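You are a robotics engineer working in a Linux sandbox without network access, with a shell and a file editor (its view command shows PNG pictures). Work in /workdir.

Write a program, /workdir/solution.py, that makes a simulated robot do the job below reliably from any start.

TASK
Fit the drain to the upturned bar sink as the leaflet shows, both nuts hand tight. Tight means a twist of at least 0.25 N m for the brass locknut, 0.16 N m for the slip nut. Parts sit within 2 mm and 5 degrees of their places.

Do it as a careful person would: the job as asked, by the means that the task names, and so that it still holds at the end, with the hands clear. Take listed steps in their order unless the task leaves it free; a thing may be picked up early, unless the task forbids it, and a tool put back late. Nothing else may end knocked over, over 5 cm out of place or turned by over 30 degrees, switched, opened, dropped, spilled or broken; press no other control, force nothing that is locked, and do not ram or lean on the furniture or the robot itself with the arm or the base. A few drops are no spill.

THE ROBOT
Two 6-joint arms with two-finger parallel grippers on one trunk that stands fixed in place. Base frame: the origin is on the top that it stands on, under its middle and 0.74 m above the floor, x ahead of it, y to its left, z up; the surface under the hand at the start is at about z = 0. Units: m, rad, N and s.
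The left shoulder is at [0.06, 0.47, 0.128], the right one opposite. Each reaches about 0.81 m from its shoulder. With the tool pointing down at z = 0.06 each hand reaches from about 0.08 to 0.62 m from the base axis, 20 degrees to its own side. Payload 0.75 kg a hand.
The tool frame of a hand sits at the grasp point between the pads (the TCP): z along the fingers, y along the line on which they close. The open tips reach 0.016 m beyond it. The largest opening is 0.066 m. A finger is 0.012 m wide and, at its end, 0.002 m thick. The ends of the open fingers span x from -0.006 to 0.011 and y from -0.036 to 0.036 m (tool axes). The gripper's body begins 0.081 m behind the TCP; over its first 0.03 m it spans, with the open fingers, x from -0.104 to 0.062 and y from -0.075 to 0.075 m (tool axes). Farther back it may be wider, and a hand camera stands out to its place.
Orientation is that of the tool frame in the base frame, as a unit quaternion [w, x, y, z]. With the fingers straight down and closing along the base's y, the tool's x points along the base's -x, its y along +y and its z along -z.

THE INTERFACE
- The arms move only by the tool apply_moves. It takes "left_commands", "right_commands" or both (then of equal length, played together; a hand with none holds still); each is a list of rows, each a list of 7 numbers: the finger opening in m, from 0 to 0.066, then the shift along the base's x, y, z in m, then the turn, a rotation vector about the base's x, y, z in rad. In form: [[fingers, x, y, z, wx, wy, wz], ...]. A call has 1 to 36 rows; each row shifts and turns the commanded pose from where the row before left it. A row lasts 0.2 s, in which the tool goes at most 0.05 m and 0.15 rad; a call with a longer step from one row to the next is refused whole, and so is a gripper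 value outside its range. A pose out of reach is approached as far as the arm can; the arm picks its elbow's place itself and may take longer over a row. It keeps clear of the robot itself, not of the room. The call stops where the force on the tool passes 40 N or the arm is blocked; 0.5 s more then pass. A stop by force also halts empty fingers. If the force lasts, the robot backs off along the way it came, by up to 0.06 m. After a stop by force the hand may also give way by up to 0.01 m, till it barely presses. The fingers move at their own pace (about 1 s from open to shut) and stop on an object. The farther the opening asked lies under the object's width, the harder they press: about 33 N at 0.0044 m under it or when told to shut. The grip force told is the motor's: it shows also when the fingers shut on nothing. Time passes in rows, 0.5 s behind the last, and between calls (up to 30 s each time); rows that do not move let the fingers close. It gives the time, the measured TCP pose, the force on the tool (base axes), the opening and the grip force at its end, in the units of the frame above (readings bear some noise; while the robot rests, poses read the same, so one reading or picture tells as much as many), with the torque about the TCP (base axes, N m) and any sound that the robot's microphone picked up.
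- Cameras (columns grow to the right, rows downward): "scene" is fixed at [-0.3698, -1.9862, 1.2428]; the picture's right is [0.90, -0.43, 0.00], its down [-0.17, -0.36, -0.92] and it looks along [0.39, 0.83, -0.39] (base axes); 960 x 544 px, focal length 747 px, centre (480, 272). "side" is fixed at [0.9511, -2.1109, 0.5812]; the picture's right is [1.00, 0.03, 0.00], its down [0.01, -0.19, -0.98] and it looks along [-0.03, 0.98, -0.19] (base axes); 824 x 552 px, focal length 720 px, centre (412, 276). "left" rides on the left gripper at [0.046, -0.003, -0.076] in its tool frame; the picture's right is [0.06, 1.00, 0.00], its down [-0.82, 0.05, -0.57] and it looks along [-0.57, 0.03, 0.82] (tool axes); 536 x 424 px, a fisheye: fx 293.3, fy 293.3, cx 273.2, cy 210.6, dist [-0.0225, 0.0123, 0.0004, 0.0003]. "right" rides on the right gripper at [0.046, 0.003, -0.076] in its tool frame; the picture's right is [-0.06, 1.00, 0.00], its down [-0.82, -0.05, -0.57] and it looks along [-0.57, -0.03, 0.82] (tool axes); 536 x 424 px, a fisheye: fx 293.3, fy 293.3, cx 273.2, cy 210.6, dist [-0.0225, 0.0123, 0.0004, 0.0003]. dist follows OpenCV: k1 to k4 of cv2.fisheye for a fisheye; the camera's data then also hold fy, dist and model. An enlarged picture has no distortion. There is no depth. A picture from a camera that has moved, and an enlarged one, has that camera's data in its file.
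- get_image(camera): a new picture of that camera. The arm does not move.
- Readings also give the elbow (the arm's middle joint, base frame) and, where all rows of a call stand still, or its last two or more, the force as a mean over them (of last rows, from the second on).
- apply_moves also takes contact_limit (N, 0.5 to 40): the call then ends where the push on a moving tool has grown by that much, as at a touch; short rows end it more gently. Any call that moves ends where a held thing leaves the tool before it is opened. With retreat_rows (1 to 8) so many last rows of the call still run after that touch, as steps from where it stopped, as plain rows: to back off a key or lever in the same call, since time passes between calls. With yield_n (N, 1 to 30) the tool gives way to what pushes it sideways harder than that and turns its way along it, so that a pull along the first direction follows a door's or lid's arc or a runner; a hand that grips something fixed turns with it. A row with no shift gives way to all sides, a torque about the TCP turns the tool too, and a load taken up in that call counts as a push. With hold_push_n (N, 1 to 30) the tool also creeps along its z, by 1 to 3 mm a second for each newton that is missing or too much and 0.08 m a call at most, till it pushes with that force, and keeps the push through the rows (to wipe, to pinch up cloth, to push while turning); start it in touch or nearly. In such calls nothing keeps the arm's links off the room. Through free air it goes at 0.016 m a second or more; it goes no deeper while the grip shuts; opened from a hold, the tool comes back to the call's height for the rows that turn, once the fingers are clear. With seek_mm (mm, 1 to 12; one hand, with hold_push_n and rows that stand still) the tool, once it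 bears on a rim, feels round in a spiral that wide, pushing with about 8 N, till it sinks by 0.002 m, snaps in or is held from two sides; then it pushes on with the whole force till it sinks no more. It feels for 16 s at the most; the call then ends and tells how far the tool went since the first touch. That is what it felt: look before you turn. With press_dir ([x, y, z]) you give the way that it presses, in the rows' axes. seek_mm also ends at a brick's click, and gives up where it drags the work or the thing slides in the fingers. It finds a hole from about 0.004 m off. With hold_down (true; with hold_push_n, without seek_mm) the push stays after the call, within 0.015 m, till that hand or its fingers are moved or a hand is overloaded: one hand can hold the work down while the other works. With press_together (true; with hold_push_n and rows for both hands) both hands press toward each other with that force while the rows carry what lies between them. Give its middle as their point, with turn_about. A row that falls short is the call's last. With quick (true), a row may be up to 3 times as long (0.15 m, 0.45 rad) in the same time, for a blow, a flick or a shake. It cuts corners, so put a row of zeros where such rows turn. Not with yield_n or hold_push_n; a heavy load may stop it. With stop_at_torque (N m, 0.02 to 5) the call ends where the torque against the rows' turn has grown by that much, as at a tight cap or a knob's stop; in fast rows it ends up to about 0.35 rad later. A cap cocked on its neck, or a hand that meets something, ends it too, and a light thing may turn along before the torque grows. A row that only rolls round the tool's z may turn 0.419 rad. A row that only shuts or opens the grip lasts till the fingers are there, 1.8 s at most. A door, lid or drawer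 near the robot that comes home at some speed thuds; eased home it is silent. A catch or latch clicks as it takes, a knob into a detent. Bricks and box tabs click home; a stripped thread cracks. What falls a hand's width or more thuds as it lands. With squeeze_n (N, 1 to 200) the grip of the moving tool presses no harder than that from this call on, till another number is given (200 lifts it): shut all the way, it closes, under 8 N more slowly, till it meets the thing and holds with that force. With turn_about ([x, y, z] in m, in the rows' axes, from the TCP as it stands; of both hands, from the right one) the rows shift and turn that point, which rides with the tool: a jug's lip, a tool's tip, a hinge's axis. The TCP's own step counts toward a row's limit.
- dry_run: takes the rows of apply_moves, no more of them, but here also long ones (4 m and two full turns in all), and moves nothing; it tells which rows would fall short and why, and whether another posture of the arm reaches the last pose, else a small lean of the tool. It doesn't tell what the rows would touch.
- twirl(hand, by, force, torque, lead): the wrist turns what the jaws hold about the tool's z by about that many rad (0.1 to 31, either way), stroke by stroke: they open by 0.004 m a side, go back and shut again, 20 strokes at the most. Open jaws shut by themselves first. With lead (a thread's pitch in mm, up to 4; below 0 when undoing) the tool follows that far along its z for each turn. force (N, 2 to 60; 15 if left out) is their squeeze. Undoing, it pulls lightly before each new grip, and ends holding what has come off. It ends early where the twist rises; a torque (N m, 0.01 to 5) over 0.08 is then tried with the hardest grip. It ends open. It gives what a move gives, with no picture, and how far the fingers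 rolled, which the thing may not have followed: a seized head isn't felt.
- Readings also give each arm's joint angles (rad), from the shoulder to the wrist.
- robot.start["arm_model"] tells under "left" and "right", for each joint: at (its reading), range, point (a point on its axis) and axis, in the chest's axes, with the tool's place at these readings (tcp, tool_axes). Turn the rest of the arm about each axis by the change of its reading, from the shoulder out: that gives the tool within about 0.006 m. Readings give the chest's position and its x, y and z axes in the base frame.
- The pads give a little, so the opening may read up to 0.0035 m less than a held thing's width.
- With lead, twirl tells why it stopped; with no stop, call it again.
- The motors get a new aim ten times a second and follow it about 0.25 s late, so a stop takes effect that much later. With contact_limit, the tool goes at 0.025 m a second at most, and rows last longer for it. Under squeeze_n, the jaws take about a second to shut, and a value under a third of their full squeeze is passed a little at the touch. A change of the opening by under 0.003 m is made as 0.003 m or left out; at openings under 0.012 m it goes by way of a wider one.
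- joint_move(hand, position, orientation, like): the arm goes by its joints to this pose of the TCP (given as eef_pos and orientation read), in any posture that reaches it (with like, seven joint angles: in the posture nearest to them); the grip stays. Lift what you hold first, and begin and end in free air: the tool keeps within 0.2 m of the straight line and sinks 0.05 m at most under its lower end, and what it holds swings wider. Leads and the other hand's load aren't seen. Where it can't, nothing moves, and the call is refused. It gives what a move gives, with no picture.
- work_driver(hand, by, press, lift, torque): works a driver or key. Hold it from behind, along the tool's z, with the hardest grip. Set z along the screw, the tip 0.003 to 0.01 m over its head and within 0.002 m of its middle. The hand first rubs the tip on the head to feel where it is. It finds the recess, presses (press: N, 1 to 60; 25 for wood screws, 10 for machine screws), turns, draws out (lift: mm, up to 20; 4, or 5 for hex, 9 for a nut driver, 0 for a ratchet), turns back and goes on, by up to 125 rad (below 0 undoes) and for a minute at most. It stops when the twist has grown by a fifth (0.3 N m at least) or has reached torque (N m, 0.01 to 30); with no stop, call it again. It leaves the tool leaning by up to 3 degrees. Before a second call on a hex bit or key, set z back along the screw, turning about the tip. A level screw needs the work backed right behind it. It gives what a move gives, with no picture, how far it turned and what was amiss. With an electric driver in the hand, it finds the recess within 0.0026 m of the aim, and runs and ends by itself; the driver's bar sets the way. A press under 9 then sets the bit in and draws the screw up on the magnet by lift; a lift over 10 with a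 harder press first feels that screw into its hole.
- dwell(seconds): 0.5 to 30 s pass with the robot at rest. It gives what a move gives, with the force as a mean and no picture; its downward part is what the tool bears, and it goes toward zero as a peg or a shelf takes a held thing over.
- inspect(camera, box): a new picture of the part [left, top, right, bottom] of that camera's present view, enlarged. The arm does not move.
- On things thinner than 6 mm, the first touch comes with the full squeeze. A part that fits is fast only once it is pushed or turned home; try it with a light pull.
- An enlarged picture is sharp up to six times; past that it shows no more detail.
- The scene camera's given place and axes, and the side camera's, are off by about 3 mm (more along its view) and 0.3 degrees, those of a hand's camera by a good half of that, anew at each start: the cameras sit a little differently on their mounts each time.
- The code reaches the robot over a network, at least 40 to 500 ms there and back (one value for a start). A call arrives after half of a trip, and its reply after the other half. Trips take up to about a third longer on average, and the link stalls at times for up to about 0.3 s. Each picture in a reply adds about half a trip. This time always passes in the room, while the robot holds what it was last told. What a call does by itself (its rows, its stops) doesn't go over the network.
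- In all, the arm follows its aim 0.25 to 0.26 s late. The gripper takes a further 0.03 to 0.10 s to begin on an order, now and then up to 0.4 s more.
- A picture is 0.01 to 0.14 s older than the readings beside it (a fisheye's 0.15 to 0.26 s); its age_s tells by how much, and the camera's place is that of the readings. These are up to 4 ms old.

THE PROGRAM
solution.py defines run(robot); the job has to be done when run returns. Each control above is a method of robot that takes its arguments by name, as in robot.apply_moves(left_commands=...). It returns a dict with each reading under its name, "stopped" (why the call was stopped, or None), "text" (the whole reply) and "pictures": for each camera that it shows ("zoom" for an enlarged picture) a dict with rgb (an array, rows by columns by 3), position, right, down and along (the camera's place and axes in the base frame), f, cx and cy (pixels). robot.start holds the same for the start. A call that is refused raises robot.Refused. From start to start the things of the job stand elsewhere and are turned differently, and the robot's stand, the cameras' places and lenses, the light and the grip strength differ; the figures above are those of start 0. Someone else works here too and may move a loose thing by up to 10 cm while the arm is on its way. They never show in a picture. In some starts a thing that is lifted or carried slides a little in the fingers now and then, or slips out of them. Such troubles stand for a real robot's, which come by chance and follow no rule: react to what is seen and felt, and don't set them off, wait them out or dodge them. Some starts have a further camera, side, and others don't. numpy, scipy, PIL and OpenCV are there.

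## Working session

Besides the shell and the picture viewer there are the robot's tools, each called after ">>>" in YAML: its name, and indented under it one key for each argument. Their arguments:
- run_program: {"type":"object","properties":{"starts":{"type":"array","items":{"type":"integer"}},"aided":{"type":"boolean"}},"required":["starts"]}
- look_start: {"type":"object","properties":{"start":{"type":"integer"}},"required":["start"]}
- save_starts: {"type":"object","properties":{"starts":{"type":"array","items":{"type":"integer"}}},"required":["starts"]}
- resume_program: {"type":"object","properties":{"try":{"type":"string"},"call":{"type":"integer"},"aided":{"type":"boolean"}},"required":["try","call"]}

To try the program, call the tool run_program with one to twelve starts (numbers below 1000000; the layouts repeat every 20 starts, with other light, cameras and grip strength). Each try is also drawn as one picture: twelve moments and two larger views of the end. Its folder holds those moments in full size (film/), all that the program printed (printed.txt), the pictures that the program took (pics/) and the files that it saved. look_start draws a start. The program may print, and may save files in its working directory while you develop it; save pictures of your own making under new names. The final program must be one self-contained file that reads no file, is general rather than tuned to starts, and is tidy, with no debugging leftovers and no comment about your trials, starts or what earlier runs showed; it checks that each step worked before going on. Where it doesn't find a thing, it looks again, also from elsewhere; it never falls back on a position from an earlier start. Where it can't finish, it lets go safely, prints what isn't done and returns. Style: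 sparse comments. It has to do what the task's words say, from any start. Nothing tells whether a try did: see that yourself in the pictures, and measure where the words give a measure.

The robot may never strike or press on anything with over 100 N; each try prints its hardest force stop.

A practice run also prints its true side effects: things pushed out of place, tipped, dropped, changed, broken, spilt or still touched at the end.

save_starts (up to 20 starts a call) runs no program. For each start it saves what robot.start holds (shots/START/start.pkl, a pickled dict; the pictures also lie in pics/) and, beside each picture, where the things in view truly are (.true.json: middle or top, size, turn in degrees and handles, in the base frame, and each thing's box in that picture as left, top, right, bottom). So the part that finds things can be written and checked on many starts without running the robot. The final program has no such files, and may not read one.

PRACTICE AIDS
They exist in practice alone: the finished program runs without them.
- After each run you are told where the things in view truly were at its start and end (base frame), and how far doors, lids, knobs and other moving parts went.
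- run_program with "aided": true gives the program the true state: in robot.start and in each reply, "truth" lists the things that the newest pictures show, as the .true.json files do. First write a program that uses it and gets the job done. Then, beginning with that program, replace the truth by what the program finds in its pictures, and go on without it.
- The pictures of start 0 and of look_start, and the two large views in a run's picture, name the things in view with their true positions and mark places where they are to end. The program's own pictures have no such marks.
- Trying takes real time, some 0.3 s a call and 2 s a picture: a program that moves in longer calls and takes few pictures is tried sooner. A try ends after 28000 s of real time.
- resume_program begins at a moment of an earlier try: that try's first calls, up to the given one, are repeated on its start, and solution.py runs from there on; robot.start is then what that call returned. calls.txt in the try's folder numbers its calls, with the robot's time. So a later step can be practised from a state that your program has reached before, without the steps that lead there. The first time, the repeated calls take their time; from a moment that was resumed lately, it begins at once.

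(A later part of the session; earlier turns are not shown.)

```bash
cd /workdir/dev; cat m_arm.py m_see.py
```

```text
from contextlib import suppress
from dataclasses import dataclass
from itertools import product

import cv2
import numpy as np
from numpy.lib.stride_tricks import sliding_window_view
from scipy.ndimage import maximum_filter1d
from scipy.optimize import least_squares
from scipy.spatial.transform import Rotation

UP = np.array([0.0, 0.0, 1.0])
OPEN = 0.066
SHANK_TOP = 0.151
PITCH = 0.002


def frame(R, p):
    T = np.eye(4)
    T[:3, :3], T[:3, 3] = R, p
    return T


def turn(v):
    return cv2.Rodrigues(np.array(v, float))[0]


def turn_of(R):
    if R.trace() < 2.9:
        return Rotation.from_matrix(R).as_rotvec()
    v = np.array([R[2, 1] - R[1, 2], R[0, 2] - R[2, 0], R[1, 0] - R[0, 1]]) / 2
    return unit(v) * np.arcsin(np.linalg.norm(v))


def twist(A, B):
    """The shift and the turn from pose A to pose B."""
    return np.r_[B[:3, 3] - A[:3, 3], turn_of(B[:3, :3] @ A[:3, :3].T)]


def apply(T, P):
    return np.asarray(P) @ T[:3, :3].T + T[:3, 3]


def inverse(T):
    return frame(T[:3, :3].T, -T[:3, :3].T @ T[:3, 3])


def level(T, height):
    return upright([*T[:2, 3], height], heading(T))


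def shifted(T, d):
    return frame(T[:3, :3], T[:3, 3] + d)


def lifted(T, height):
    return shifted(T, T[:3, 2] * height)


def unit(v):
    return v / (np.linalg.norm(v, axis=-1, keepdims=True) + 1e-12)


def angle(a, b):
    return np.arctan2(np.linalg.norm(np.cross(a, b)), a @ b)


def swing(a, b):
    """The shortest turn that takes direction a to direction b."""
    return turn(unit(np.cross(a, b)) * angle(a, b))


def pointing(yaw, lean=0.0):
    """Tool down with its camera looking toward yaw, the fingers leaning that way."""
    return turn(UP * yaw) @ turn([0, -lean, 0]) @ np.diag([-1.0, 1.0, -1.0])


def upright(p, yaw=0.0):
    return frame(turn(UP * yaw), p)


def heading(T):
    return np.arctan2(T[1, 0], T[0, 0])


def tilt(T):
    return angle(T[:3, 2], UP)


class Failed(Exception):
    """A step did not work out; it may be tried again."""


class Stopped(Failed):
    """A move ended early."""


class Arm:
    """One arm, driven in joint space so that the friction lag and the zero error of each joint can be cancelled."""

    JOINTS = [0, 1, 3, 4, 5, 6]

    def __init__(self, robot, name):
        self.robot, self.name = robot, name
        start = robot.start
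        model = start["arm_model"][name]
        chest = frame(np.array(start["chest axes"]).T, start["chest position"])
        self.zero = np.array(model["at"])[self.JOINTS]
        self.limits = np.array(model["range"])[self.JOINTS]
        self.axes = unit(np.array(model["axis"])[self.JOINTS]) @ chest[:3, :3].T
        self.points = apply(chest, np.array(model["point"])[self.JOINTS])
        self.home = chest @ frame(turn(turn_of(np.array(model["tool_axes"]).T)), model["tcp"])
        self.shoulder = self.points[1]
        self.bias, self.friction, self.opening = np.zeros(6), np.full(6, 0.7), OPEN
        self.read(start)
        self.anchor()
        if angle(self.pose[:3, 2], -UP) < 0.025:
            self.aim = self.solve(frame(swing(self.pose[:3, 2], -UP) @ self.pose[:3, :3], self.pose[:3, 3]), self.q)

    def read(self, reply):
        w, x, y, z = reply[self.name + "_orientation"]
        self.angles = np.array(reply[self.name + "_joint angles"])[self.JOINTS]
        self.place(frame(Rotation.from_quat([x, y, z, w]).as_matrix(), reply[self.name + "_eef_pos"]))
        self.width = reply[self.name + "_gripper_width"]
        self.force = np.array(reply[self.name + "_force"])
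        self.torque = np.array(reply[self.name + "_wrist_torque"])
        self.reply = reply

    def place(self, pose):
        """Refines the coarsely read joint angles by a pose reading."""
        F, J = self.forward(self.angles)
        weight = np.array([16.0, 16, 16, 2, 2, 2])
        J = J * weight[:, None]
        self.q = self.angles + np.linalg.solve(J.T @ J + np.eye(6), J.T @ (weight * twist(F, pose))) + self.bias
        self.pose = self.forward(self.q)[0]

    def rebias(self, bias):
        self.q, self.bias = self.q - self.bias + bias, bias
        self.pose = self.forward(self.q)[0]

    def anchor(self):
        self.goal, self.aim = self.q, self.q - self.bias
        self.slack = np.array([0.5, 0.4, 0.3, 0.5, 0.5, 0.5])

    def chain(self, q):
        """The tool's pose, and the axis and a point of each joint."""
        R, p, axes, points = np.eye(3), np.zeros(3), [], []
        for axis, point, by in zip(self.axes, self.points, q - self.zero):
            axes.append(R @ axis)
            points.append(R @ point + p)
            R = R @ turn(axis * by)
            p = points[-1] - R @ point
        return frame(R, p) @ self.home, np.array(axes), np.array(points)

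    def forward(self, q):
        T, axes, points = self.chain(q)
        return T, np.vstack([np.cross(axes, T[:3, 3] - points).T, axes.T])

    def solve(self, T, q):
        q = np.array(q, float)
        for _ in range(25):
            F, J = self.forward(q)
            e = twist(F, T)
            if np.abs(e).max() < 1e-5:
                return q
            step = np.linalg.solve(J.T @ J + 1e-6 * np.eye(6), J.T @ e)
            q += step * min(1.0, 0.5 / np.abs(step).max())
        return None

    def posture(self, T):
        """Joint angles for a pose, elbow up and wrist well bent; None where it is out of easy reach."""
        wrist = T[:3, 3] - 0.2 * T[:3, 2] - self.shoulder
        if not 0.21 < np.linalg.norm(wrist) < 0.584:
            return None
        q = np.array([np.arctan2(wrist[1], wrist[0]) * self.axes[0, 2], 0.2, 1.4, 0.0, 1.4, 0.0])
        F, J = self.forward(q)
        x = F[:3, :3].T @ swing(T[:3, 2], F[:3, 2]) @ T[:3, 0]
        q[5] = np.arctan2(x[1], x[0]) * np.sign(J[3:, 5] @ F[:3, 2])
        q = self.solve(T, q)
        if q is None:
            return None
        if q[4] < 0:
            q[3:] = q[3] + np.pi, -q[4], q[5] + np.pi
        q = (q + np.pi) % (2 * np.pi) - np.pi
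        inside = (q > self.limits[:, 0] + 0.1).all() and (q < self.limits[:, 1] - 0.1).all()
        return q if inside and q[4] > 0.42 and abs(q[3]) < 1.9 and abs(q[5]) < 2.7 else None

    def nearest(self, T):
        """A pose and its joint angles, drawn in toward the shoulder or out from it until it is in reach."""
        inward = unit((self.shoulder - T[:3, 3]) * [1, 1, 0])
        for by in (0, *np.arange(0.02, 0.3, 0.02), -0.04, -0.08, -0.12):
            q = self.posture(shifted(T, inward * by))
            if q is not None:
                return shifted(T, inward * by), q
        return T, None

    def bearing(self, p):
        return np.arctan2(p[1] - self.shoulder[1], p[0] - self.shoulder[0])

    def band(self, q):
        """How far each joint's aim has to go back before the joint follows; it grows with the load."""
        points = self.chain(q)[2]
        lever = np.hypot(*(points[4] - self.shoulder)[:2])
        return self.friction * [0.007, 0.010 + 0.087 * lever, 0.009 + 0.03 * lever, 0.005, 0.007, 0.005]

    def gauge(self):
        """Measures the friction by going to and fro."""
        middle, lag = self.q, np.zeros(6)
        for way in (1, -1, 1, -1):
            self.follow([middle + way * np.array([0.02, -0.025, 0.04, 0.04, 0.04, 0.04]) * t for t in (0.4, 0.8, 1)])
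            lag += way * (self.aim - self.q) * [1, -1, 1, 1, 1, 1] / 2
        self.friction = np.clip(0.85 * lag * self.friction / self.band(middle), 0.4, [1, 1.3, 1.1, 0.8, 0.7, 1])

    def follow(self, path, blind=False):
        """Runs through joint angles, one set a row; blind, it goes on from its last goal, not from where it got to."""
        path = list(path)
        while path:
            q, aim, slack, rows = self.goal if blind else self.q, self.aim, self.slack, []
            turned, lag, before = q, slack * self.band(q), self.forward(aim)[0]
            while path and len(rows) < 30:
                goal = path.pop(0)
                moved = np.abs(goal - turned) > 0.0012
                slack = np.where(moved, goal < turned, slack)
                turned = np.where(moved, goal, turned)
                new = slack * self.band(goal)
                aim, lag, q = aim + goal - q + lag - new, new, goal
                after = self.forward(aim)[0]
                step, before = twist(before, after), after
                parts = int(max(np.linalg.norm(step[:3]) / 0.049, np.linalg.norm(step[3:]) / 0.149)) + 1
                rows += [step / parts] * parts
            start = self.q
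            self.rows(rows)
            moved = self.q - start
            wound = np.clip(self.slack - (aim - self.aim - moved) / self.band(self.q), 0, 1)
            self.slack, self.aim, self.goal = np.where(np.abs(moved) > 0.003, slack, wound), aim, q

    def rows(self, rows, **options):
        rows = [[self.opening, *map(float, row)] for row in rows]
        try:
            self.read(self.robot.apply_moves(**{self.name + "_commands": rows}, **options))
        except self.robot.Refused as reason:
            raise Failed(f"a move was refused: {reason}") from None
        if self.reply["stopped"]:
            self.anchor()
            raise Stopped(f"the {self.name} arm was {self.reply['stopped']}")

    def line(self, *goals, step=0.02, blind=False):
        path, q = [], self.goal if blind else self.q
        T = self.forward(q)[0]
        for goal in goals:
            way = twist(T, goal)
            count = int(max(np.linalg.norm(way[:3]) / step, np.linalg.norm(way[3:]) / 0.11)) + 1
            for t in np.arange(1, count + 1) / count:
                q = self.solve(frame(turn(way[3:] * t) @ T[:3, :3], T[:3, 3] + way[:3] * t), q)
                if q is None or q[2] < 0.3 or q[4] < 0.2:
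                    raise Failed(f"the {self.name} arm cannot reach there")
                path.append(q)
            T = goal
        self.follow(path + [q], blind)

    def nudge(self, shift, point):
        """A small shift of a point that rides with the tool, by elbow and wrist alone: they stick least."""
        J = self.forward(self.q)[1]
        J = J[:3] + np.cross(J[3:].T, self.pose[:3, :3] @ point).T
        step = np.zeros(6)
        step[2:5] = np.linalg.solve(J[:, 2:5], shift)
        if -0.004 < step[2] < 0:
            step[2:5] = 0, *np.linalg.solve(J[:2, 3:5], shift[:2])
        count, goal = int(np.linalg.norm(shift) / 0.002) + 1, self.q + step
        back = (np.abs(self.slack - (step < 0)) > 0.5) & (np.abs(step) > 0.002)
        self.follow([self.q + step * t / count for t in (*range(1, count + 1), count)])
        short = back * np.sign(step) * (goal - self.q)
        self.friction[3:5] = np.clip(self.friction + 45 * short, 0.1, 1)[3:5]

    def roll(self, by, pace=0.4, **options):
        """Turns the tool about its own z, clockwise as it looks."""
        count, before = int(abs(by) / pace) + 1, self.forward(self.aim)[0]
        self.rows([np.r_[0, 0, 0, before[:3, 2] * by / count]] * count, **options)
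        self.aim = self.solve(before @ upright([0, 0, 0], by), self.aim - [0, 0, 0, 0, 0, by])

    def fingers(self, opening, squeeze=200):
        self.opening = opening
        self.rows([np.zeros(6)], squeeze_n=squeeze)


def camera_of(picture):
    axes = np.array([picture["right"], picture["down"], picture["along"]]).T
    return frame(turn(turn_of(axes)), picture["position"])


class View:
    """A hand camera's picture."""

    def __init__(self, picture, tool, mount, width):
        self.tool, self.pose, self.width = tool, tool @ mount, width
        self.eye = self.pose[:3, 3]
        self.f, self.centre = picture["f"], np.array([picture["cx"], picture["cy"]])
        self.dist = picture["dist"] if picture.get("model") == "fisheye" else None
        self.rgb = picture["rgb"]
        self.size = np.array(self.rgb.shape[1::-1])
        self.log = cv2.GaussianBlur(np.log(self.rgb.astype(np.float32) + 25), (0, 0), 0.7)

    def project(self, P):
        X = (P - self.eye) @ self.pose[:3, :3]
        if self.dist is None:
            gain = 1 / np.maximum(X[..., 2], 1e-3)
        else:
            r = np.hypot(X[..., 0], X[..., 1]) + 1e-12
            t = np.arctan2(r, X[..., 2])
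            gain = t * np.polyval([*self.dist[::-1], 1.0], t * t) / r
        return self.centre + self.f * X[..., :2] * gain[..., None]

    def sample(self, uv):
        grid = (uv - 0.5).astype(np.float32)
        return cv2.remap(self.log, grid, None, cv2.INTER_LINEAR, borderMode=cv2.BORDER_REPLICATE)

    def inside(self, uv):
        ok = ((uv > 3) & (uv < self.size - 3)).all(-1)
        return ok if self.dist is None else ok & (np.linalg.norm(uv - self.centre, axis=-1) < 305)

    def on_finger(self, P, margin=0.001):
        """Whether the line of sight through each point meets a finger, taken as a wedge."""
        eye = apply(inverse(self.tool), self.eye)
        ray = apply(inverse(self.tool), P) - eye
        hit = np.zeros(P.shape[:-1], bool)
        for side in (1, -1):
            enter, leave = np.zeros(hit.shape), np.full(hit.shape, 99.0)
            for *normal, limit in ((0, 0, 1, 0.016), (0, -side, 0, -self.width / 2),
                                   (-1, 0, 0.166, 0.0049), (1, 0, 0.166, 0.011),
                                   (0, side, 0.55, 0.011 + self.width / 2)):
                rate, room = ray @ normal, limit + margin - eye @ normal
                t = room / np.where(np.abs(rate) < 1e-9, 1e-9, rate)
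                enter = np.where(rate < 0, np.maximum(enter, t), enter)
                leave = np.where(rate < 0, leave, np.minimum(leave, t))
            hit |= enter < leave
        return hit


def circle(count):
    a = (np.arange(count) + 0.5) * 2 * np.pi / count
    return np.c_[np.cos(a), np.sin(a), 0 * a]


class Lathe:
    """A turned shape, in mm: tubes (inner r, outer r, foot z, top z), and the rims and walls that show as edges.

    tone weighs the log colour channels so that the shape stands out from what lies round it.
    """

    def __init__(self, tubes, rims, walls, tone):
        self.tubes = np.array(tubes, float) / 1000
        self.rims = np.array(rims, float) / 1000
        self.walls = np.array(walls, float).reshape(-1, 3) / 1000
        self.tone = np.array(tone, float)
        self.radius = self.tubes[:, 1].max()
        self.foot, self.top = self.tubes[:, 2].min(), self.tubes[:, 3].max()

    def at(self, height):
        """The same shape, moved along its axis."""
        z = np.array([0, 0, height, height])
        return Lathe(1000 * (self.tubes + z), 1000 * (self.rims + z[1:3]), 1000 * (self.walls + z[1:]), self.tone)

    def hides(self, eye, P, beyond=1.0, grow=0.0):
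        ray = (P - eye)[:, None]
        r0, r1, z0, z1 = (self.tubes + grow * np.array([-1, 1, -1, 1])).T
        rise = np.where(np.abs(ray[..., 2]) < 1e-9, 1e-9, ray[..., 2])
        a, b = (z0 - eye[2]) / rise, (z1 - eye[2]) / rise
        enter, leave = np.maximum(np.minimum(a, b), 0), np.minimum(np.maximum(a, b), beyond)
        flat = ray[..., :2]
        nearest = np.clip(-(flat @ eye[:2]) / ((flat * flat).sum(-1) + 1e-12), enter, leave)
        r = [np.linalg.norm(eye[:2] + flat * t[..., None], axis=-1) for t in (enter, leave, nearest)]
        return ((enter < leave) & (np.maximum(r[0], r[1]) > r0) & (r[2] < r1)).any(1)

    def lines(self, eye):
        ring = circle(64)
        P = [ring * r + UP * z for r, z in self.rims]
        tangent = [np.cross(UP, ring)] * len(P)
        for r, z0, z1 in self.walls:
            z = np.linspace(z0, z1, int((z1 - z0) / 0.003) + 3)[1:-1, None]
            for side in (1, -1):
                a = np.arctan2(eye[1], eye[0]) + side * np.arccos(min(1, r / (np.hypot(*eye[:2]) + 1e-9)))
                P.append(np.array([np.cos(a), np.sin(a), 0]) * r + UP * z)
                tangent.append(np.tile(UP, (len(z), 1)))
        return np.concatenate(P), np.concatenate(tangent)

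    def outline(self, eye):
        """Edge points, the way across each edge, and +1 or -1 where that way leaves or enters the shape."""
        P, tangent = self.lines(eye)
        across = unit(np.cross(tangent, P - eye))
        seen = ~self.hides(eye, P, grow=-0.00008)
        ahead, behind = (self.hides(eye, P + across * d, 9.0) for d in (0.0003, -0.0003))
        return P, across, behind * 1.0 - ahead, seen


class Flat:
    """Straight edges, each given by its two ends in mm and the way out of the shape."""

    def __init__(self, edges, spacing, thickness=0.0, tone=(-0.33, -0.33, -0.33)):
        self.thickness, self.tone = thickness, np.array(tone)
        P, along, out = [], [], []
        for a, b, way in np.array(edges, float) / 1000:
            t = np.linspace(0, 1, int(np.linalg.norm(b - a) / spacing) + 3)[1:-1, None]
            P.append(a + (b - a) * t)
            along.append(np.tile(b - a, (len(t), 1)))
            out.append(np.tile(way, (len(t), 1)))
        self.P, self.along, self.out = np.concatenate(P), np.concatenate(along), np.concatenate(out)

    def outline(self, eye):
        P = self.P - UP * self.thickness * (((eye - self.P) * self.out).sum(1) > 0)[:, None]
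        across = unit(np.cross(self.along, P - eye))
        return P, across, np.sign((across * self.out).sum(1)), np.ones(len(P), bool)


def finger_edges(width):
    edges = []
    for y in (500 * width, -500 * width):
        edges += [((-1.5, y, 16), (7.6, y, 16), (0, 0, 1)), ((-2.4, y, 15), (-8.2, y, -20), (-1, 0, 0)),
                  ((8.4, y, 15), (15.8, y, -8), (1, 0, 0))]
    return Flat(edges, 0.0012)


def oblong(x, y, middle, z):
    return ([((2 - x, middle + s * y, z), (x - 2, middle + s * y, z), (0, s, 0)) for s in (1, -1)] +
            [((s * x, middle - y + 1, z), (s * x, middle + y - 1, z), (s, 0, 0)) for s in (1, -1)])


def ring(thickness, tone):
    return Lathe([(24.25, 30, -thickness, 0)], [(r, z) for r in (24.25, 30) for z in (0, -thickness)], [], tone)


PADS = Flat(oblong(54.3, 15.25, 59.85, -43) + oblong(54.3, 15.25, -59.85, -43), 0.003, 0.0008)
BOARD = Flat(oblong(130, 95, 0, 0), 0.01, 0.012, (0.7, 0, -0.3))
SHANK = Lathe([(15.1, 20.5, -44.5, 0), (15.1, 22.9, -44.5, -17.7)],
              [(15.1, 0), (20.5, 0), (22.9, -17.7), (22.9, -44.5)], [(22.9, -44, -19)], (0.8, 0, -0.8))
GASKET = ring(3.1, (-0.4, -0.4, -0.2))
WASHER = ring(1.5, (1, -1, 0))
LOCKNUT = Lathe([(24, 28.7, -11.8, 0), (24, 30, -11.8, -10.8)],
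                [(24, 0), (28.7, 0), (24, -11.8), (30, -11.8)], [], (0, 0.9, -0.9))
SLIP_NUT = Lathe([(21.3, 25.5, -18.3, 0), (16.44, 25.5, -2.8, 0)],
                 [(16.44, 0), (25.5, 0), (16.44, -2.8), (25.5, -18.3)], [], (-0.3, 0, 1))
TAILPIECE = Lathe([(14.95, 15.9, -98, 0), (15, 19, -99.1, -96), (13.5, 14.5, -108, -99)],
                  [(14.95, 0), (15.9, 0), (19, -96), (19, -99.1), (15.9, -96)], [(15.9, -95, -2)], (0, 0, 0))
BORE = Lathe([(0, 14.95, -0.3, 0)], [(14.95, 0), (14.95, -0.3)], [], (-0.2, -0.2, -0.1))


def edge_profiles(view, shapes, T, others, reach, fingers):
    """For each visible edge point of the shapes at pose T, the evidence of an edge along the line across it."""
    eye = apply(inverse(T), view.eye)
    found = []
    for shape in shapes:
        P, across, sign, seen = shape.outline(eye)
        for solid in shapes:
            if solid is not shape and isinstance(solid, Lathe):
                seen = seen & ~solid.hides(eye, P, grow=0.0007)
        P, across = apply(T, P), across @ T[:3, :3].T
        for solid, place in others:
            seen = seen & ~solid.hides(apply(inverse(place), view.eye), apply(inverse(place), P), grow=0.0007)
        seen = seen & view.inside(view.project(P))
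        if fingers:
            seen &= ~view.on_finger(P)
        found.append((P[seen], across[seen], sign[seen], np.tile(shape.tone, (seen.sum(), 1))))
    P, across, sign, tone = (np.concatenate(column) for column in zip(*found))
    if len(P) < 20:
        return None
    uv = view.project(P)
    side = view.project(P + 1e-4 * np.cross(across, unit(P - view.eye))) - uv
    side = unit(side)
    normal = np.c_[side[:, 1], -side[:, 0]]
    normal *= np.sign(((view.project(P + 1e-4 * across) - uv) * normal).sum(1))[:, None]
    line = uv[:, None] + np.arange(-reach - 1, reach + 2)[:, None] * normal[:, None]
    colour = sum(view.sample(line + k * side[:, None]) for k in (-1.5, 0, 1.5)) / 3
    change = colour[:, 2:] - colour[:, :-2]
    strength = np.sqrt((change ** 2).mean(-1))
    agrees = -(change * tone[:, None]).sum(-1) * sign[:, None]
    strength *= np.where(agrees > 0, 1.0, np.where(agrees < 0, 0.35, 0.8))
    slope = np.stack([((view.project(P + 1e-5 * np.eye(3)[k]) - uv) * normal).sum(1) / 1e-5 for k in range(3)], 1)
    return strength, np.c_[slope, np.cross(P - T[:3, 3], slope)], (P, uv, normal)


def crests(strength):
    """Sub-pixel places of the local maxima along each line, and how much each counts, from 0 to 1."""
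    a, b, c = strength[:, :-2], strength[:, 1:-1], strength[:, 2:]
    worth = np.where((b >= a) & (b > c), b * b / (b * b + 0.07 ** 2), 0.0)
    place = np.arange(b.shape[1]) - b.shape[1] // 2 + 0.5 * (a - c) / np.minimum(a - 2 * b + c, -1e-9)
    return np.where(worth > 0, place, 99.0), worth


def fit(view, shapes, guess, spread, others=(), fingers=True, search=True):
    """The pose near a guess at which the shapes' edges best meet the picture's, and the share of them that do.

    spread holds how far off the guess may be: three shifts and three turns, in the base axes.
    """
    rng = np.random.default_rng(0)
    spread = np.array(spread, float) + 1e-9
    T, x = guess, np.zeros(6)

    def posed(x):
        return frame(turn(x[3:]) @ guess[:3, :3], guess[:3, 3] + x[:3])

    cover = np.diag(spread ** 2)
    for stage in range(5 if search else 0):
        seen = edge_profiles(view, shapes, T, others, 30, fingers)
        if seen is None:
            return T, 0.0
        strength, J = seen[:2]
        worth, start = crests(strength)[1].astype(np.float32), x
        for _ in range(2):
            tries = rng.multivariate_normal(np.zeros(6), cover, 700, method="eigh")
            tries[0] = 0
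            offsets = (x - start + tries) @ J.T
            blur = float(np.clip(0.3 * offsets.std(0).mean(), 0.8, 4.0))
            table = np.zeros_like(worth)
            for k in range(-int(2.5 * blur), int(2.5 * blur) + 1):
                table = np.maximum(table, np.roll(worth, k, 1) * np.exp(-0.5 * (k / blur) ** 2))
            table[:, [0, -1]] = 0
            index = np.clip(np.rint(offsets).astype(int) + table.shape[1] // 2, 0, table.shape[1] - 1)
            score = table[np.arange(len(J)), index].mean(1) - 0.003 * (((x + tries) / spread) ** 2).sum(1)
            best = tries[np.argsort(-score)[:25]]
            x = x + best[:8].mean(0)
            cover = 0.25 * cover + 0.9 * np.cov(best.T)
        T = posed(x)
    for tolerance in (2.0, 1.3, 0.9, 0.7):
        seen = edge_profiles(view, shapes, T, others, 6, fingers)
        if seen is None:
            return T, 0.0
        strength, J = seen[:2]
        place, worth = crests(strength)
        rows, step = np.arange(len(J)), np.zeros(6)
        for _ in range(4):
            weight = worth / (1 + ((place - (J @ step)[:, None]) / tolerance) ** 2) ** 2
            pick = weight.argmax(1)
            w = weight[rows, pick]
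            H = J.T @ (J * w[:, None]) + np.diag(1 / spread ** 2)
            step = np.linalg.solve(H, J.T @ (w * place[rows, pick]) - x / spread ** 2)
        x = x + step
        T = posed(x)
    return T, float((worth * (np.abs(place - (J @ step)[:, None]) < 1.0)).max(1).sum() / max(len(J), 60))
```

```bash
cd /workdir/dev; cat m_find.py m_hand.py m_room.py m_job.py
```

```text
def scan(view, shapes, height, yaws=(0.0,), step=0.002, count=4):
    """The likeliest upright poses of the shapes at a height, with their scores.

    The picture is unrolled round the plumb line through the camera, where going round is a mere shift.
    """
    down, round_ = np.meshgrid(np.arange(400) * 0.0033, np.arange(1080) * np.pi / 540, indexing="ij")
    rays = view.eye + 0.15 * np.dstack([np.sin(down) * np.cos(round_), np.sin(down) * np.sin(round_), -np.cos(down)])
    uv = view.project(rays)
    colour = view.sample(uv)
    colour[~view.inside(uv) | view.on_finger(rays, 0.002)] = np.nan
    stride = max(1, round(step / 0.002))
    windows = sliding_window_view(np.tile(colour, (1, 2, 1)), 1080, axis=1)[..., ::stride]
    eye, found = UP * view.eye[2], []
    for reach, yaw in product(np.arange(0, min(0.45, 2.2 * (eye[2] - height)), step), yaws):
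        T = frame(turn(UP * yaw), [reach, 0, height])
        score, known, total = 0.0, 0, 0
        for shape in shapes:
            P, across, sign, seen = shape.outline(apply(inverse(T), eye))
            keep = np.flatnonzero(seen & (sign != 0))[::2]
            sides = []
            for way in (-1, 1):
                X = apply(T, P[keep] + way * step * (sign[:, None] * across)[keep]) - eye
                row = np.rint(np.arctan2(np.hypot(X[:, 0], X[:, 1]), -X[:, 2]) / 0.0033).astype(int)
                column = np.rint(np.arctan2(X[:, 1], X[:, 0]) * 540 / np.pi).astype(int)
                sides.append(windows[np.minimum(row, 399), column % 1080])
            change = sides[0] - sides[1]
            contrast = shape.tone.astype(np.float32) @ change if shape.tone.any() else np.abs(change).mean(1)
            score = score + np.nansum(np.tanh(contrast / 0.25), 0)
            known, total = known + np.isfinite(contrast).sum(0), total + len(keep)
        score = score / np.maximum(known, 0.7 * total + 1)
        for k in np.flatnonzero((score >= maximum_filter1d(score, 41, mode="wrap")) & (score > 0.2)):
            found.append((score[k], k * stride * np.pi / 540, T))
    best = []
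    for score, bearing, T in sorted(found, key=lambda item: -item[0])[:600]:
        T = frame(turn(UP * bearing), view.eye * [1, 1, 0]) @ T
        if len(best) < count and all(np.linalg.norm(T[:3, 3] - U[:3, 3]) > 0.025 for U, _ in best):
            best.append((T, float(score)))
    return best


def stands_out(view, shape, T, others):
    """How much a ring's top differs from what lies round it in the way that its colour should, from -1 to 1."""
    inner, outer = (apply(T, circle(48) * (shape.radius + d)) for d in (-0.003, 0.006))
    seen = view.inside(view.project(outer)) & ~view.on_finger(inner) & ~view.on_finger(outer)
    for (solid, place), P in product(others, (inner, outer)):
        seen &= ~solid.hides(apply(inverse(place), view.eye), apply(inverse(place), P))
    inner, outer = view.sample(view.project(np.array([inner, outer])))
    return float(np.tanh((inner - outer)[seen] @ shape.tone / 0.25).sum() / max(seen.sum(), 12))


class Hand(Arm):
    """An arm with its camera, whose place on the gripper is taken from where it sees the fingertips."""

    def __init__(self, robot, name):
        super().__init__(robot, name)
        picture = robot.start["pictures"][name]
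        self.told = self.mount = inverse(self.pose) @ camera_of(picture)
        self.lens = View(picture, np.eye(4), self.told, OPEN)

    def find_fingers(self):
        view = self.look()
        T, support = fit(view, [finger_edges(self.width)], view.tool, [0.002] * 3 + [0] * 3, fingers=False)
        if support > 0.6:
            self.mount = inverse(T) @ view.pose
        return support > 0.6

    def look(self, at=None, radius=0.045):
        """A wide picture, or an enlarged one of the ball round a point."""
        if at is None:
            picture = self.robot.get_image(camera=self.name)["pictures"][self.name]
        else:
            lens, at = self.lens, apply(inverse(self.pose), at)
            half = np.clip(lens.f * radius / np.linalg.norm(at - lens.eye), 45, 205)
            middle = np.clip(lens.project(at), half + 1, lens.size - half - 1)
            box = [int(v) for v in (*(middle - half), *(middle + half))]
            picture = self.robot.inspect(camera=self.name, box=box)["pictures"]["zoom"]
        self.place(camera_of(picture) @ inverse(self.told))
        return View(picture, self.pose, self.mount, self.width)


def grid(*axes):
    return np.array(list(product(*axes)), float) / 1000


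BODY = np.vstack([grid((-30, 0, 30), np.linspace(-75, 75, 7), (-73, -115)),
                  grid((45, 62), (-25, 0, 25), (-70, -115)),
                  grid((-55, -80, -104), (-30, 0, 30), (-84, -140))])


def finger_points(opening):
    half = 500 * opening
    return np.vstack([grid((0.166 * z - 5, 13 - 0.3 * z), np.outer((1, -1), (half, half + 11 - 0.55 * z)).flat, [z])
                      for z in (16, 5, -15, -45)])


class Room:
    """What the arms have to keep clear of, as boxes with rounded upright edges."""

    def __init__(self):
        self.solids = {}
        self.put("table", np.eye(4), 2, 2, -1, 0)
        self.put("post", np.eye(4), 0.055, 0.055, 0, 1, 0.055)

    def put(self, name, T, x, y, foot, top, corner=0.0):
        self.solids[name] = inverse(lifted(T, (foot + top) / 2)), np.array([x, y]) - corner, (top - foot) / 2, corner

    def put_round(self, name, T, radius, foot, top):
        self.put(name, T, radius, radius, foot, top, radius)

    def put_sink(self, S):
        self.put("rim", S, 0.13, 0.13, -SHANK_TOP, 0.006 - SHANK_TOP, 0.03)
        self.put("wall", S, 0.11, 0.11, -SHANK_TOP, -0.09, 0.03)
        self.put("sink", S, 0.1, 0.1, -0.09, SHANK.foot, 0.03)
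        self.put_round("shank", S, 0.023, SHANK.foot, 0)

    def put_board(self, B):
        self.put("board", B, 0.13, 0.095, -0.012, 0)
        for y in (-0.064, -0.032, 0.032, 0.064):
            self.put(f"rail {y}", shifted(B, B[:3, :2] @ [-0.083, y]), 0.0385, 0.004, 0, 0.009)
        edge = apply(B, grid((-130, 130), (-95, 95), [0]))[:, 0].max()
        back = frame(turn([0, 0.44, 0]), [edge + 0.01, B[1, 3], 0])
        self.put("leaflet", shifted(back, back[:3, 0] * 0.1), 0.1, 0.25, 0, 0.3)

    def distance(self, P, without=()):
        nearest = np.full(len(P), 9.0)
        for name, (T, half, height, corner) in self.solids.items():
            if name not in without:
                X = np.abs(apply(T, P))
                side = X[:, :2] - half
                side = np.linalg.norm(np.maximum(side, 0), axis=1) + np.minimum(side.max(1), 0) - corner
                over = X[:, 2] - height
                outside = np.hypot(np.maximum(side, 0), np.maximum(over, 0))
                nearest = np.minimum(nearest, outside + np.minimum(np.maximum(side, over), 0))
        return nearest

    def clearance(self, arm, q, points, without=()):
        """How near the arm, and some points that ride with its tool, come to anything."""
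        T, _, joints = arm.chain(q)
        links = np.vstack([np.linspace(joints[2], joints[4], 8), apply(T, [[0, 0, -0.15]])])
        d = self.distance(np.vstack([links, apply(T, points)]), without)
        d[:len(links)] -= 0.04
        return d.min()

    def route(self, arm, goal, points):
        """Joint angles, row by row, on the lowest arch that keeps well clear."""
        end = arm.posture(goal)
        if end is None:
            raise Failed(f"the {arm.name} arm cannot reach there")
        routes = []
        for height in (0.0, 0.12, 0.18, 0.24, 0.3, 0.36):
            tops = [arm.nearest(shifted(T, UP * (height - T[2, 3])))[1] for T in (arm.pose, goal) if T[2, 3] < height]
            stops = [arm.q, *(q for q in tops if q is not None), end]
            path = [q for a, b in zip(stops, stops[1:])
                    for q in np.linspace(a, b, int(np.abs((b - a) / [0.08, 0.07, 0.08, 0.13, 0.13, 0.13]).max()) + 2)[1:]]
            dense = [q for a, b in zip([arm.q] + path, path) for q in ((a + b) / 2, b)]
            clear = np.array([self.clearance(arm, q, points) for q in dense])
            routes.append(((np.maximum(0.035 - clear, 0) ** 2).sum() + 2e-6 * len(path), clear, path))
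            if clear.min() > 0.035:
                break
        _, clear, path = min(routes, key=lambda route: route[0])
        if clear.min() < min(0.003, clear[0] - 0.002):
            raise Failed(f"the {arm.name} arm has no free way there")
        return path + [end, end]


@dataclass(eq=False)
class Part:
    name: str
    shape: Lathe
    rests: tuple  # heights over the shank's top at which its own top may come to rest, the proper one first
    width: float
    inset: float  # how far below its top the pads meet it
    dip: float  # how far below its top the fingertips reach
    lean: float  # the greatest lean of the hand that leaves a good view
    squeeze: float
    opening: float = OPEN
    wall: float = 0.0  # the radius of its wall, if it is held by that
    tip: float = 0.0  # how far it is tipped to start it into a close fit
    seat: float = None  # of a nut, the height of its top when it is screwed home
    pose: np.ndarray = None
    last: np.ndarray = None

    @property
    def lead(self):
        """The middle of the edge that meets the drain first."""
        return UP * self.shape.tubes[-1 if self.tip else 0, 2]

    def hold(self, lean):
        """Its pose in the frame of a tool that leans from its axis."""
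        R, x = pointing(0, lean), 0.003 + 0.002 * lean
        z = 0.016 - (self.dip - self.inset - (0.0083 - x) * np.sin(lean)) / np.cos(lean)
        return inverse(frame(R, -UP * self.inset - R @ [x, self.wall, z]))

    def zoom(self, hand, T):
        return hand.look(apply(T, UP * self.shape.foot / 2), max(0.045, -0.65 * self.shape.foot))


def grip(T, hold, yaw):
    """The pose of a tool that holds a round part at T."""
    return frame(swing(UP, T[:3, 2]) @ turn(UP * yaw), T[:3, 3]) @ inverse(hold)


def hold_of(tool, T):
    R = tool[:3, :3].T @ T[:3, :3]
    return frame(R @ turn(UP * np.arctan2(-R[1, 0], R[1, 1])), apply(inverse(tool), T[:3, 3]))


def spread(across, along, tip, yaw=0.0):
    return [across, across, along, tip, tip, yaw]


class Bench:
    """The two hands and what they know of the workplace."""

    def __init__(self, robot):
        self.left, self.right = Hand(robot, "left"), Hand(robot, "right")
        self.hand, self.room = self.left, Room()
        self.gasket = Part("gasket", GASKET, (-0.0414, -0.0175), 0.0058, 0.0015, 0.0065, 0.7, 12, 0.024, wall=0.0271)
        self.washer = Part("washer", WASHER, (-0.039, -0.019), 0.059, 0.001, 0.008, 0.7, 14)
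        self.locknut = Part("locknut", LOCKNUT, (-0.017, -0.024, -0.009), 0.0575, 0.004, 0.01, 0.7, 20, seat=-0.025)
        self.tailpiece = Part("tailpiece", TAILPIECE, (0.1,), 0.0305, 0.05, 0.06, 0.8, 25, 0.05, tip=0.11)
        self.slip_nut = Part("slip nut", SLIP_NUT, (0.016, 0.01), 0.0495, 0.007, 0.015, 0.62, 20, tip=0.12, seat=0.008)
        self.parts = [self.gasket, self.washer, self.locknut, self.tailpiece, self.slip_nut]
        self.sink = self.board = self.held = self.hold = None
        self.stack, self.tight, self.sights, self.misses = {}, [], [], 0

    def use(self, hand):
        if hand is not self.hand:
            self.park()
            self.hand = hand
        return hand

    def park(self):
        self.travel(frame(pointing(0), [0.3, self.hand.shoulder[1], 0.28]))

    def travel(self, goal):
        points = np.vstack([BODY, finger_points(self.hand.width)])
        if self.held:
            shape = self.held.shape
            points = np.vstack([points] + [apply(self.hold, circle(8) * shape.radius + UP * z)
                                           for z in np.linspace(shape.foot, shape.top, 3)])
        self.hand.follow(self.room.route(self.hand, goal, points))

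    def withdraw(self):
        up = shifted(self.hand.pose, UP * (0.035 if self.held else 0.025))
        self.hand.line(up, self.hand.nearest(lifted(up, -0.045))[0], step=0.012)

    def face(self, point, back, yaw=0.0, lean=0.0):
        """Points the hand at something from some way back, or from as near as it gets."""
        R = pointing(self.hand.bearing(point) + yaw, lean)
        self.travel(self.hand.nearest(frame(R, point - R @ [-0.2 * back, 0, back]))[0])

    def mark(self, part, T):
        part.pose = T
        self.room.solids.pop(part.name, None)
        if T is not None:
            part.last = T[:3, 3]
            self.room.put_round(part.name, T, part.shape.radius, part.shape.foot, 0)

    def mark_sink(self, S):
        self.sink = level(S, SHANK_TOP)
        self.room.put_sink(self.sink)
        for part, height in self.stack.items():
            self.mark(part, lifted(self.sink, height))

    def around(self, but=None):
        """The shapes that may hide something."""
        found = [(part.shape, part.pose) for part in self.parts if part is not but and part.pose is not None]
        return found + ([(self.held.shape, self.hand.pose @ self.hold)] if self.held not in (None, but) else [])

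    def unchecked(self, part):
        """Whether a part was last known at the drain and has yet to be seen on it."""
        lost = part.pose is None and part.last is not None and part is not self.held
        return lost and np.linalg.norm((part.last - self.sink[:3, 3])[:2]) < 0.06

    def fit_sink(self, view, S, loose):
        shapes = [PADS, SHANK] + [part.shape.at(height) for part, height in self.stack.items() if part.shape.foot < -0.01]
        others = [(part.shape, lifted(S, height)) for part, height in self.stack.items() if part.shape.foot > -0.01]
        others += [(part.shape, lifted(S, part.rests[0])) for part in self.parts if self.unchecked(part)]
        others += [(self.held.shape, self.hand.pose @ self.hold)] if self.held else []
        return fit(view, shapes, S, loose, others)

    def see_sink(self):
        """The sink as the hand sees it from where it is; None if it doesn't."""
        view, S, support = self.hand.look(), None, 0.0
        if self.sink is not None:
            S, support = self.fit_sink(view, self.sink, spread(0.007, 0.006, 0.04, 0.05))
        if support < 0.5:
            yaw = 0.0 if self.sink is None else heading(self.sink)
            for by, (T, _) in product((0, 0.35, -0.35, 0.7, -0.7, 1.05, -1.05, 1.5), scan(view, [SHANK], SHANK_TOP, count=3)):
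                T, share = self.fit_sink(view, upright(T[:3, 3], yaw + by), spread(0.005, 0.008, 0.05, 0.12))
                if share > support:
                    S, support = T, share
                if support > 0.6:
                    break
        if support > 0.3:
            S, support = self.fit_sink(self.hand.look(apply(S, -0.03 * UP), 0.09), S, spread(0.002, 0.002, 0.015, 0.015))
        note("sink", support, None if S is None else S[:3, 3] * 1e3, None if S is None else deg(S[:3, :3]))
        return S if support > 0.35 else None

    def seek_sink(self):
        """Looks for the sink from one place after another."""
        places = [(0.28, 0.11), (0.36, 0.1), (0.2, 0.1), (0.28, 0.0), (0.3, 0.22), (0.42, 0.0), (0.15, 0.2)]
        for lean, (x, y) in product((0.0, 0.4), places if self.sink is None else [self.sink[:2, 3], *places]):
            try:
                self.face(np.array([x, y, SHANK_TOP]), 0.22 if self.tailpiece in self.stack else 0.17, lean=lean)
            except Failed:
                continue
            S = self.see_sink()
            if S is not None:
                return S
        raise Failed("the sink is not to be seen")

    def find_sink(self):
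        S = self.see_sink()
        if S is None:
            self.withdraw()
            self.mark_sink(self.seek_sink())
            raise Failed("the sink was lost from view")
        self.mark_sink(S)
        return S

    def calibrate(self, S):
        """Adds a sight of the sink, which stands level, and solves for the zero errors of all joints."""
        self.sights.append((self.hand, self.hand.q - self.hand.bias, inverse(self.hand.pose) @ S))

        def misfit(x):
            sink = upright([x[12], x[13], SHANK_TOP], x[14])
            errors = [twist(sink, hand.forward(q + (x[:6] if hand is self.left else x[6:12]))[0] @ seen)
                      for hand, q, seen in self.sights]
            return np.r_[(np.array(errors) / ([0.001] * 3 + [0.007] * 3)).ravel(), x[:12] / np.tile([0.025] * 5 + [0.08], 2)]

        known = S if self.sink is None else self.sink
        x = least_squares(misfit, np.r_[self.left.bias, self.right.bias, known[:2, 3], heading(known)], loss="soft_l1", f_scale=2).x
        self.left.rebias(x[:6])
        self.right.rebias(x[6:12])
        self.mark_sink(upright([x[12], x[13], 0], x[14]))
        note("  cal", x[:12] * 1e3, x[12:14] * 1e3, np.degrees(x[14]), misfit(x)[-18:-12])
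        self.last_misfit = misfit(x)

    def prepare(self):
        for hand in (self.right, self.left):
            self.hand = hand
            for _ in range(3):
                if hand.find_fingers():
                    break
                hand.roll(0.5)
            if hand is self.right:
                self.park()
        self.calibrate(self.seek_sink())
        for hand, views in ((self.left, ((0.05, 0, 0), (0.05, 1.2, 0.55), (0.05, 0, 0.55), (0.05, -1.2, 0.55))),
                            (self.right, ((0.12, 0, 0.3), (0.07, 0.3, 0.55), (0.07, -0.3, 0.55)))):
            self.use(hand)
            for k, (back, yaw, lean) in enumerate(views):
                self.face(apply(self.sink, 0.02 * UP), back, yaw, lean)
                if k == 0:
                    hand.gauge()
                S = self.see_sink()
                if S is not None:
                    self.calibrate(S)
        note("misfit", self.last_misfit[:-12].reshape(-1, 6), "friction", self.left.friction, self.right.friction)
        self.survey()

    def survey(self):
        """Finds the board and the parts."""
        middle = self.sink[:3, 3] * [1, 1, 0] - [0.02, 0.26, 0]
        for dx, dy, yaw in ((0, 0, 0.3), (0.06, 0, 0), (-0.06, -0.05, 0.3), (0, -0.12, 0), (0.12, -0.1, -0.3)):
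            self.face(middle + [dx, dy, 0], 0.27, yaw)
            view = self.hand.look()
            for part in self.parts:
                if part.pose is None:
                    self.spot(part, view)
            if self.board is None and self.see_board(view):
                middle = self.board[:3, 3]
            if self.board is not None and all(part.pose is not None for part in self.parts):
                return
        if self.board is None:
            raise Failed("the board is not to be seen")

    def see_board(self, view):
        """Finds the board, with its x away from the rails on which the rings lie."""
        for T, _ in scan(view, [BOARD], 0.012, np.arange(0, np.pi, 0.08), 0.006, count=2):
            T, support = fit(view, [BOARD], T, spread(0.006, 0.003, 0.015, 0.05))
            note("board", support, T[:3, 3] * 1e3, deg(T[:3, :3]))
            if support > 0.6:
                self.board = upright([*T[:2, 3], 0.012], np.arctan(T[1, 0] / T[0, 0]))
                rings = [ring.pose[:3, 3] for ring in (self.gasket, self.washer) if ring.pose is not None]
                if len(rings) == 2 and apply(inverse(self.board), rings)[:, 0].min() > 0.05:
                    self.board = self.board @ upright([0, 0, 0], np.pi)
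                self.room.put_board(self.board)
                return True
        return False

    def refit(self, part, view, T, across, along):
        """Fits a part as it was thought to lie, and else as if it had tipped."""
        others = self.around(part)
        T1, support = fit(view, [part.shape], T, spread(across, along, 0.03), others)
        if support < 0.62 and part is not self.tailpiece:
            for way in ((0, 0, 0), *circle(4) * 0.3):
                guess = frame(turn(way), T[:3, 3])
                T2, share = fit(view, [part.shape], guess, spread(across + 0.001, along + 0.002, 0.1), others)
                if share > support + 0.08:
                    T1, support = T2, share - 0.04
        return T1, support

    def spot(self, part, view, floor=0.01):
        """Looks for a part all over a wide picture, and makes sure of it in an enlarged one."""
        shapes = [TAILPIECE, BORE] if part is self.tailpiece else [part.shape]
        for T, score in scan(view, shapes, floor - part.shape.foot + 0.003):
            sight = np.linspace(view.eye, apply(T, UP * (part.shape.foot + 0.015)), 40)
            taken = any(np.linalg.norm((other.pose - T)[:2, 3]) < 0.025 for other in self.parts if other.pose is not None)
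            if score < 0.4 or taken or self.room.distance(sight, [other.name for other in self.parts]).min() < -0.005:
                continue
            T, support = fit(view, [part.shape], T, spread(0.004, 0.007, 0.03), self.around(part))
            close = part.zoom(self.hand, T)
            T, support = self.refit(part, close, T, 0.002, 0.004)
            note("spot", part.name, score, support, stands_out(close, part.shape, T, self.around(part)), T[:3, 3] * 1e3, np.degrees(tilt(T)), "err", err(part, T))
            if support > 0.5:
                self.mark(part, T)
                return True
        return False

    def search(self, part):
        """Looks for a part round where it was last, then all over the bench."""
        sink, board = self.sink[:3, 3], self.board[:3, 3]
        places = [board if part.last is None else part.last, board, board + [0.1, 0.03, 0], board + [-0.1, 0.03, 0],
                  board + [0, -0.15, 0], sink, sink + [0.15, -0.08, 0], sink + [-0.15, -0.05, 0], sink + [0, 0.18, 0],
                  sink + [0.15, 0.08, 0]]
        for yaw, (x, y, _) in product((0.0, 0.9), places):
            self.use(self.right if y < sink[1] - 0.1 else self.left)
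            try:
                self.hand.fingers(OPEN)
                self.face(np.array([x, y, 0.03]), 0.24 if self.hand is self.right else 0.3, yaw)
            except Failed:
                continue
            view = self.hand.look()
            if self.spot(part, view) or self.spot(part, view, SHANK_TOP + SHANK.foot):
                return
        raise Failed(f"the {part.name} is not to be seen")
```

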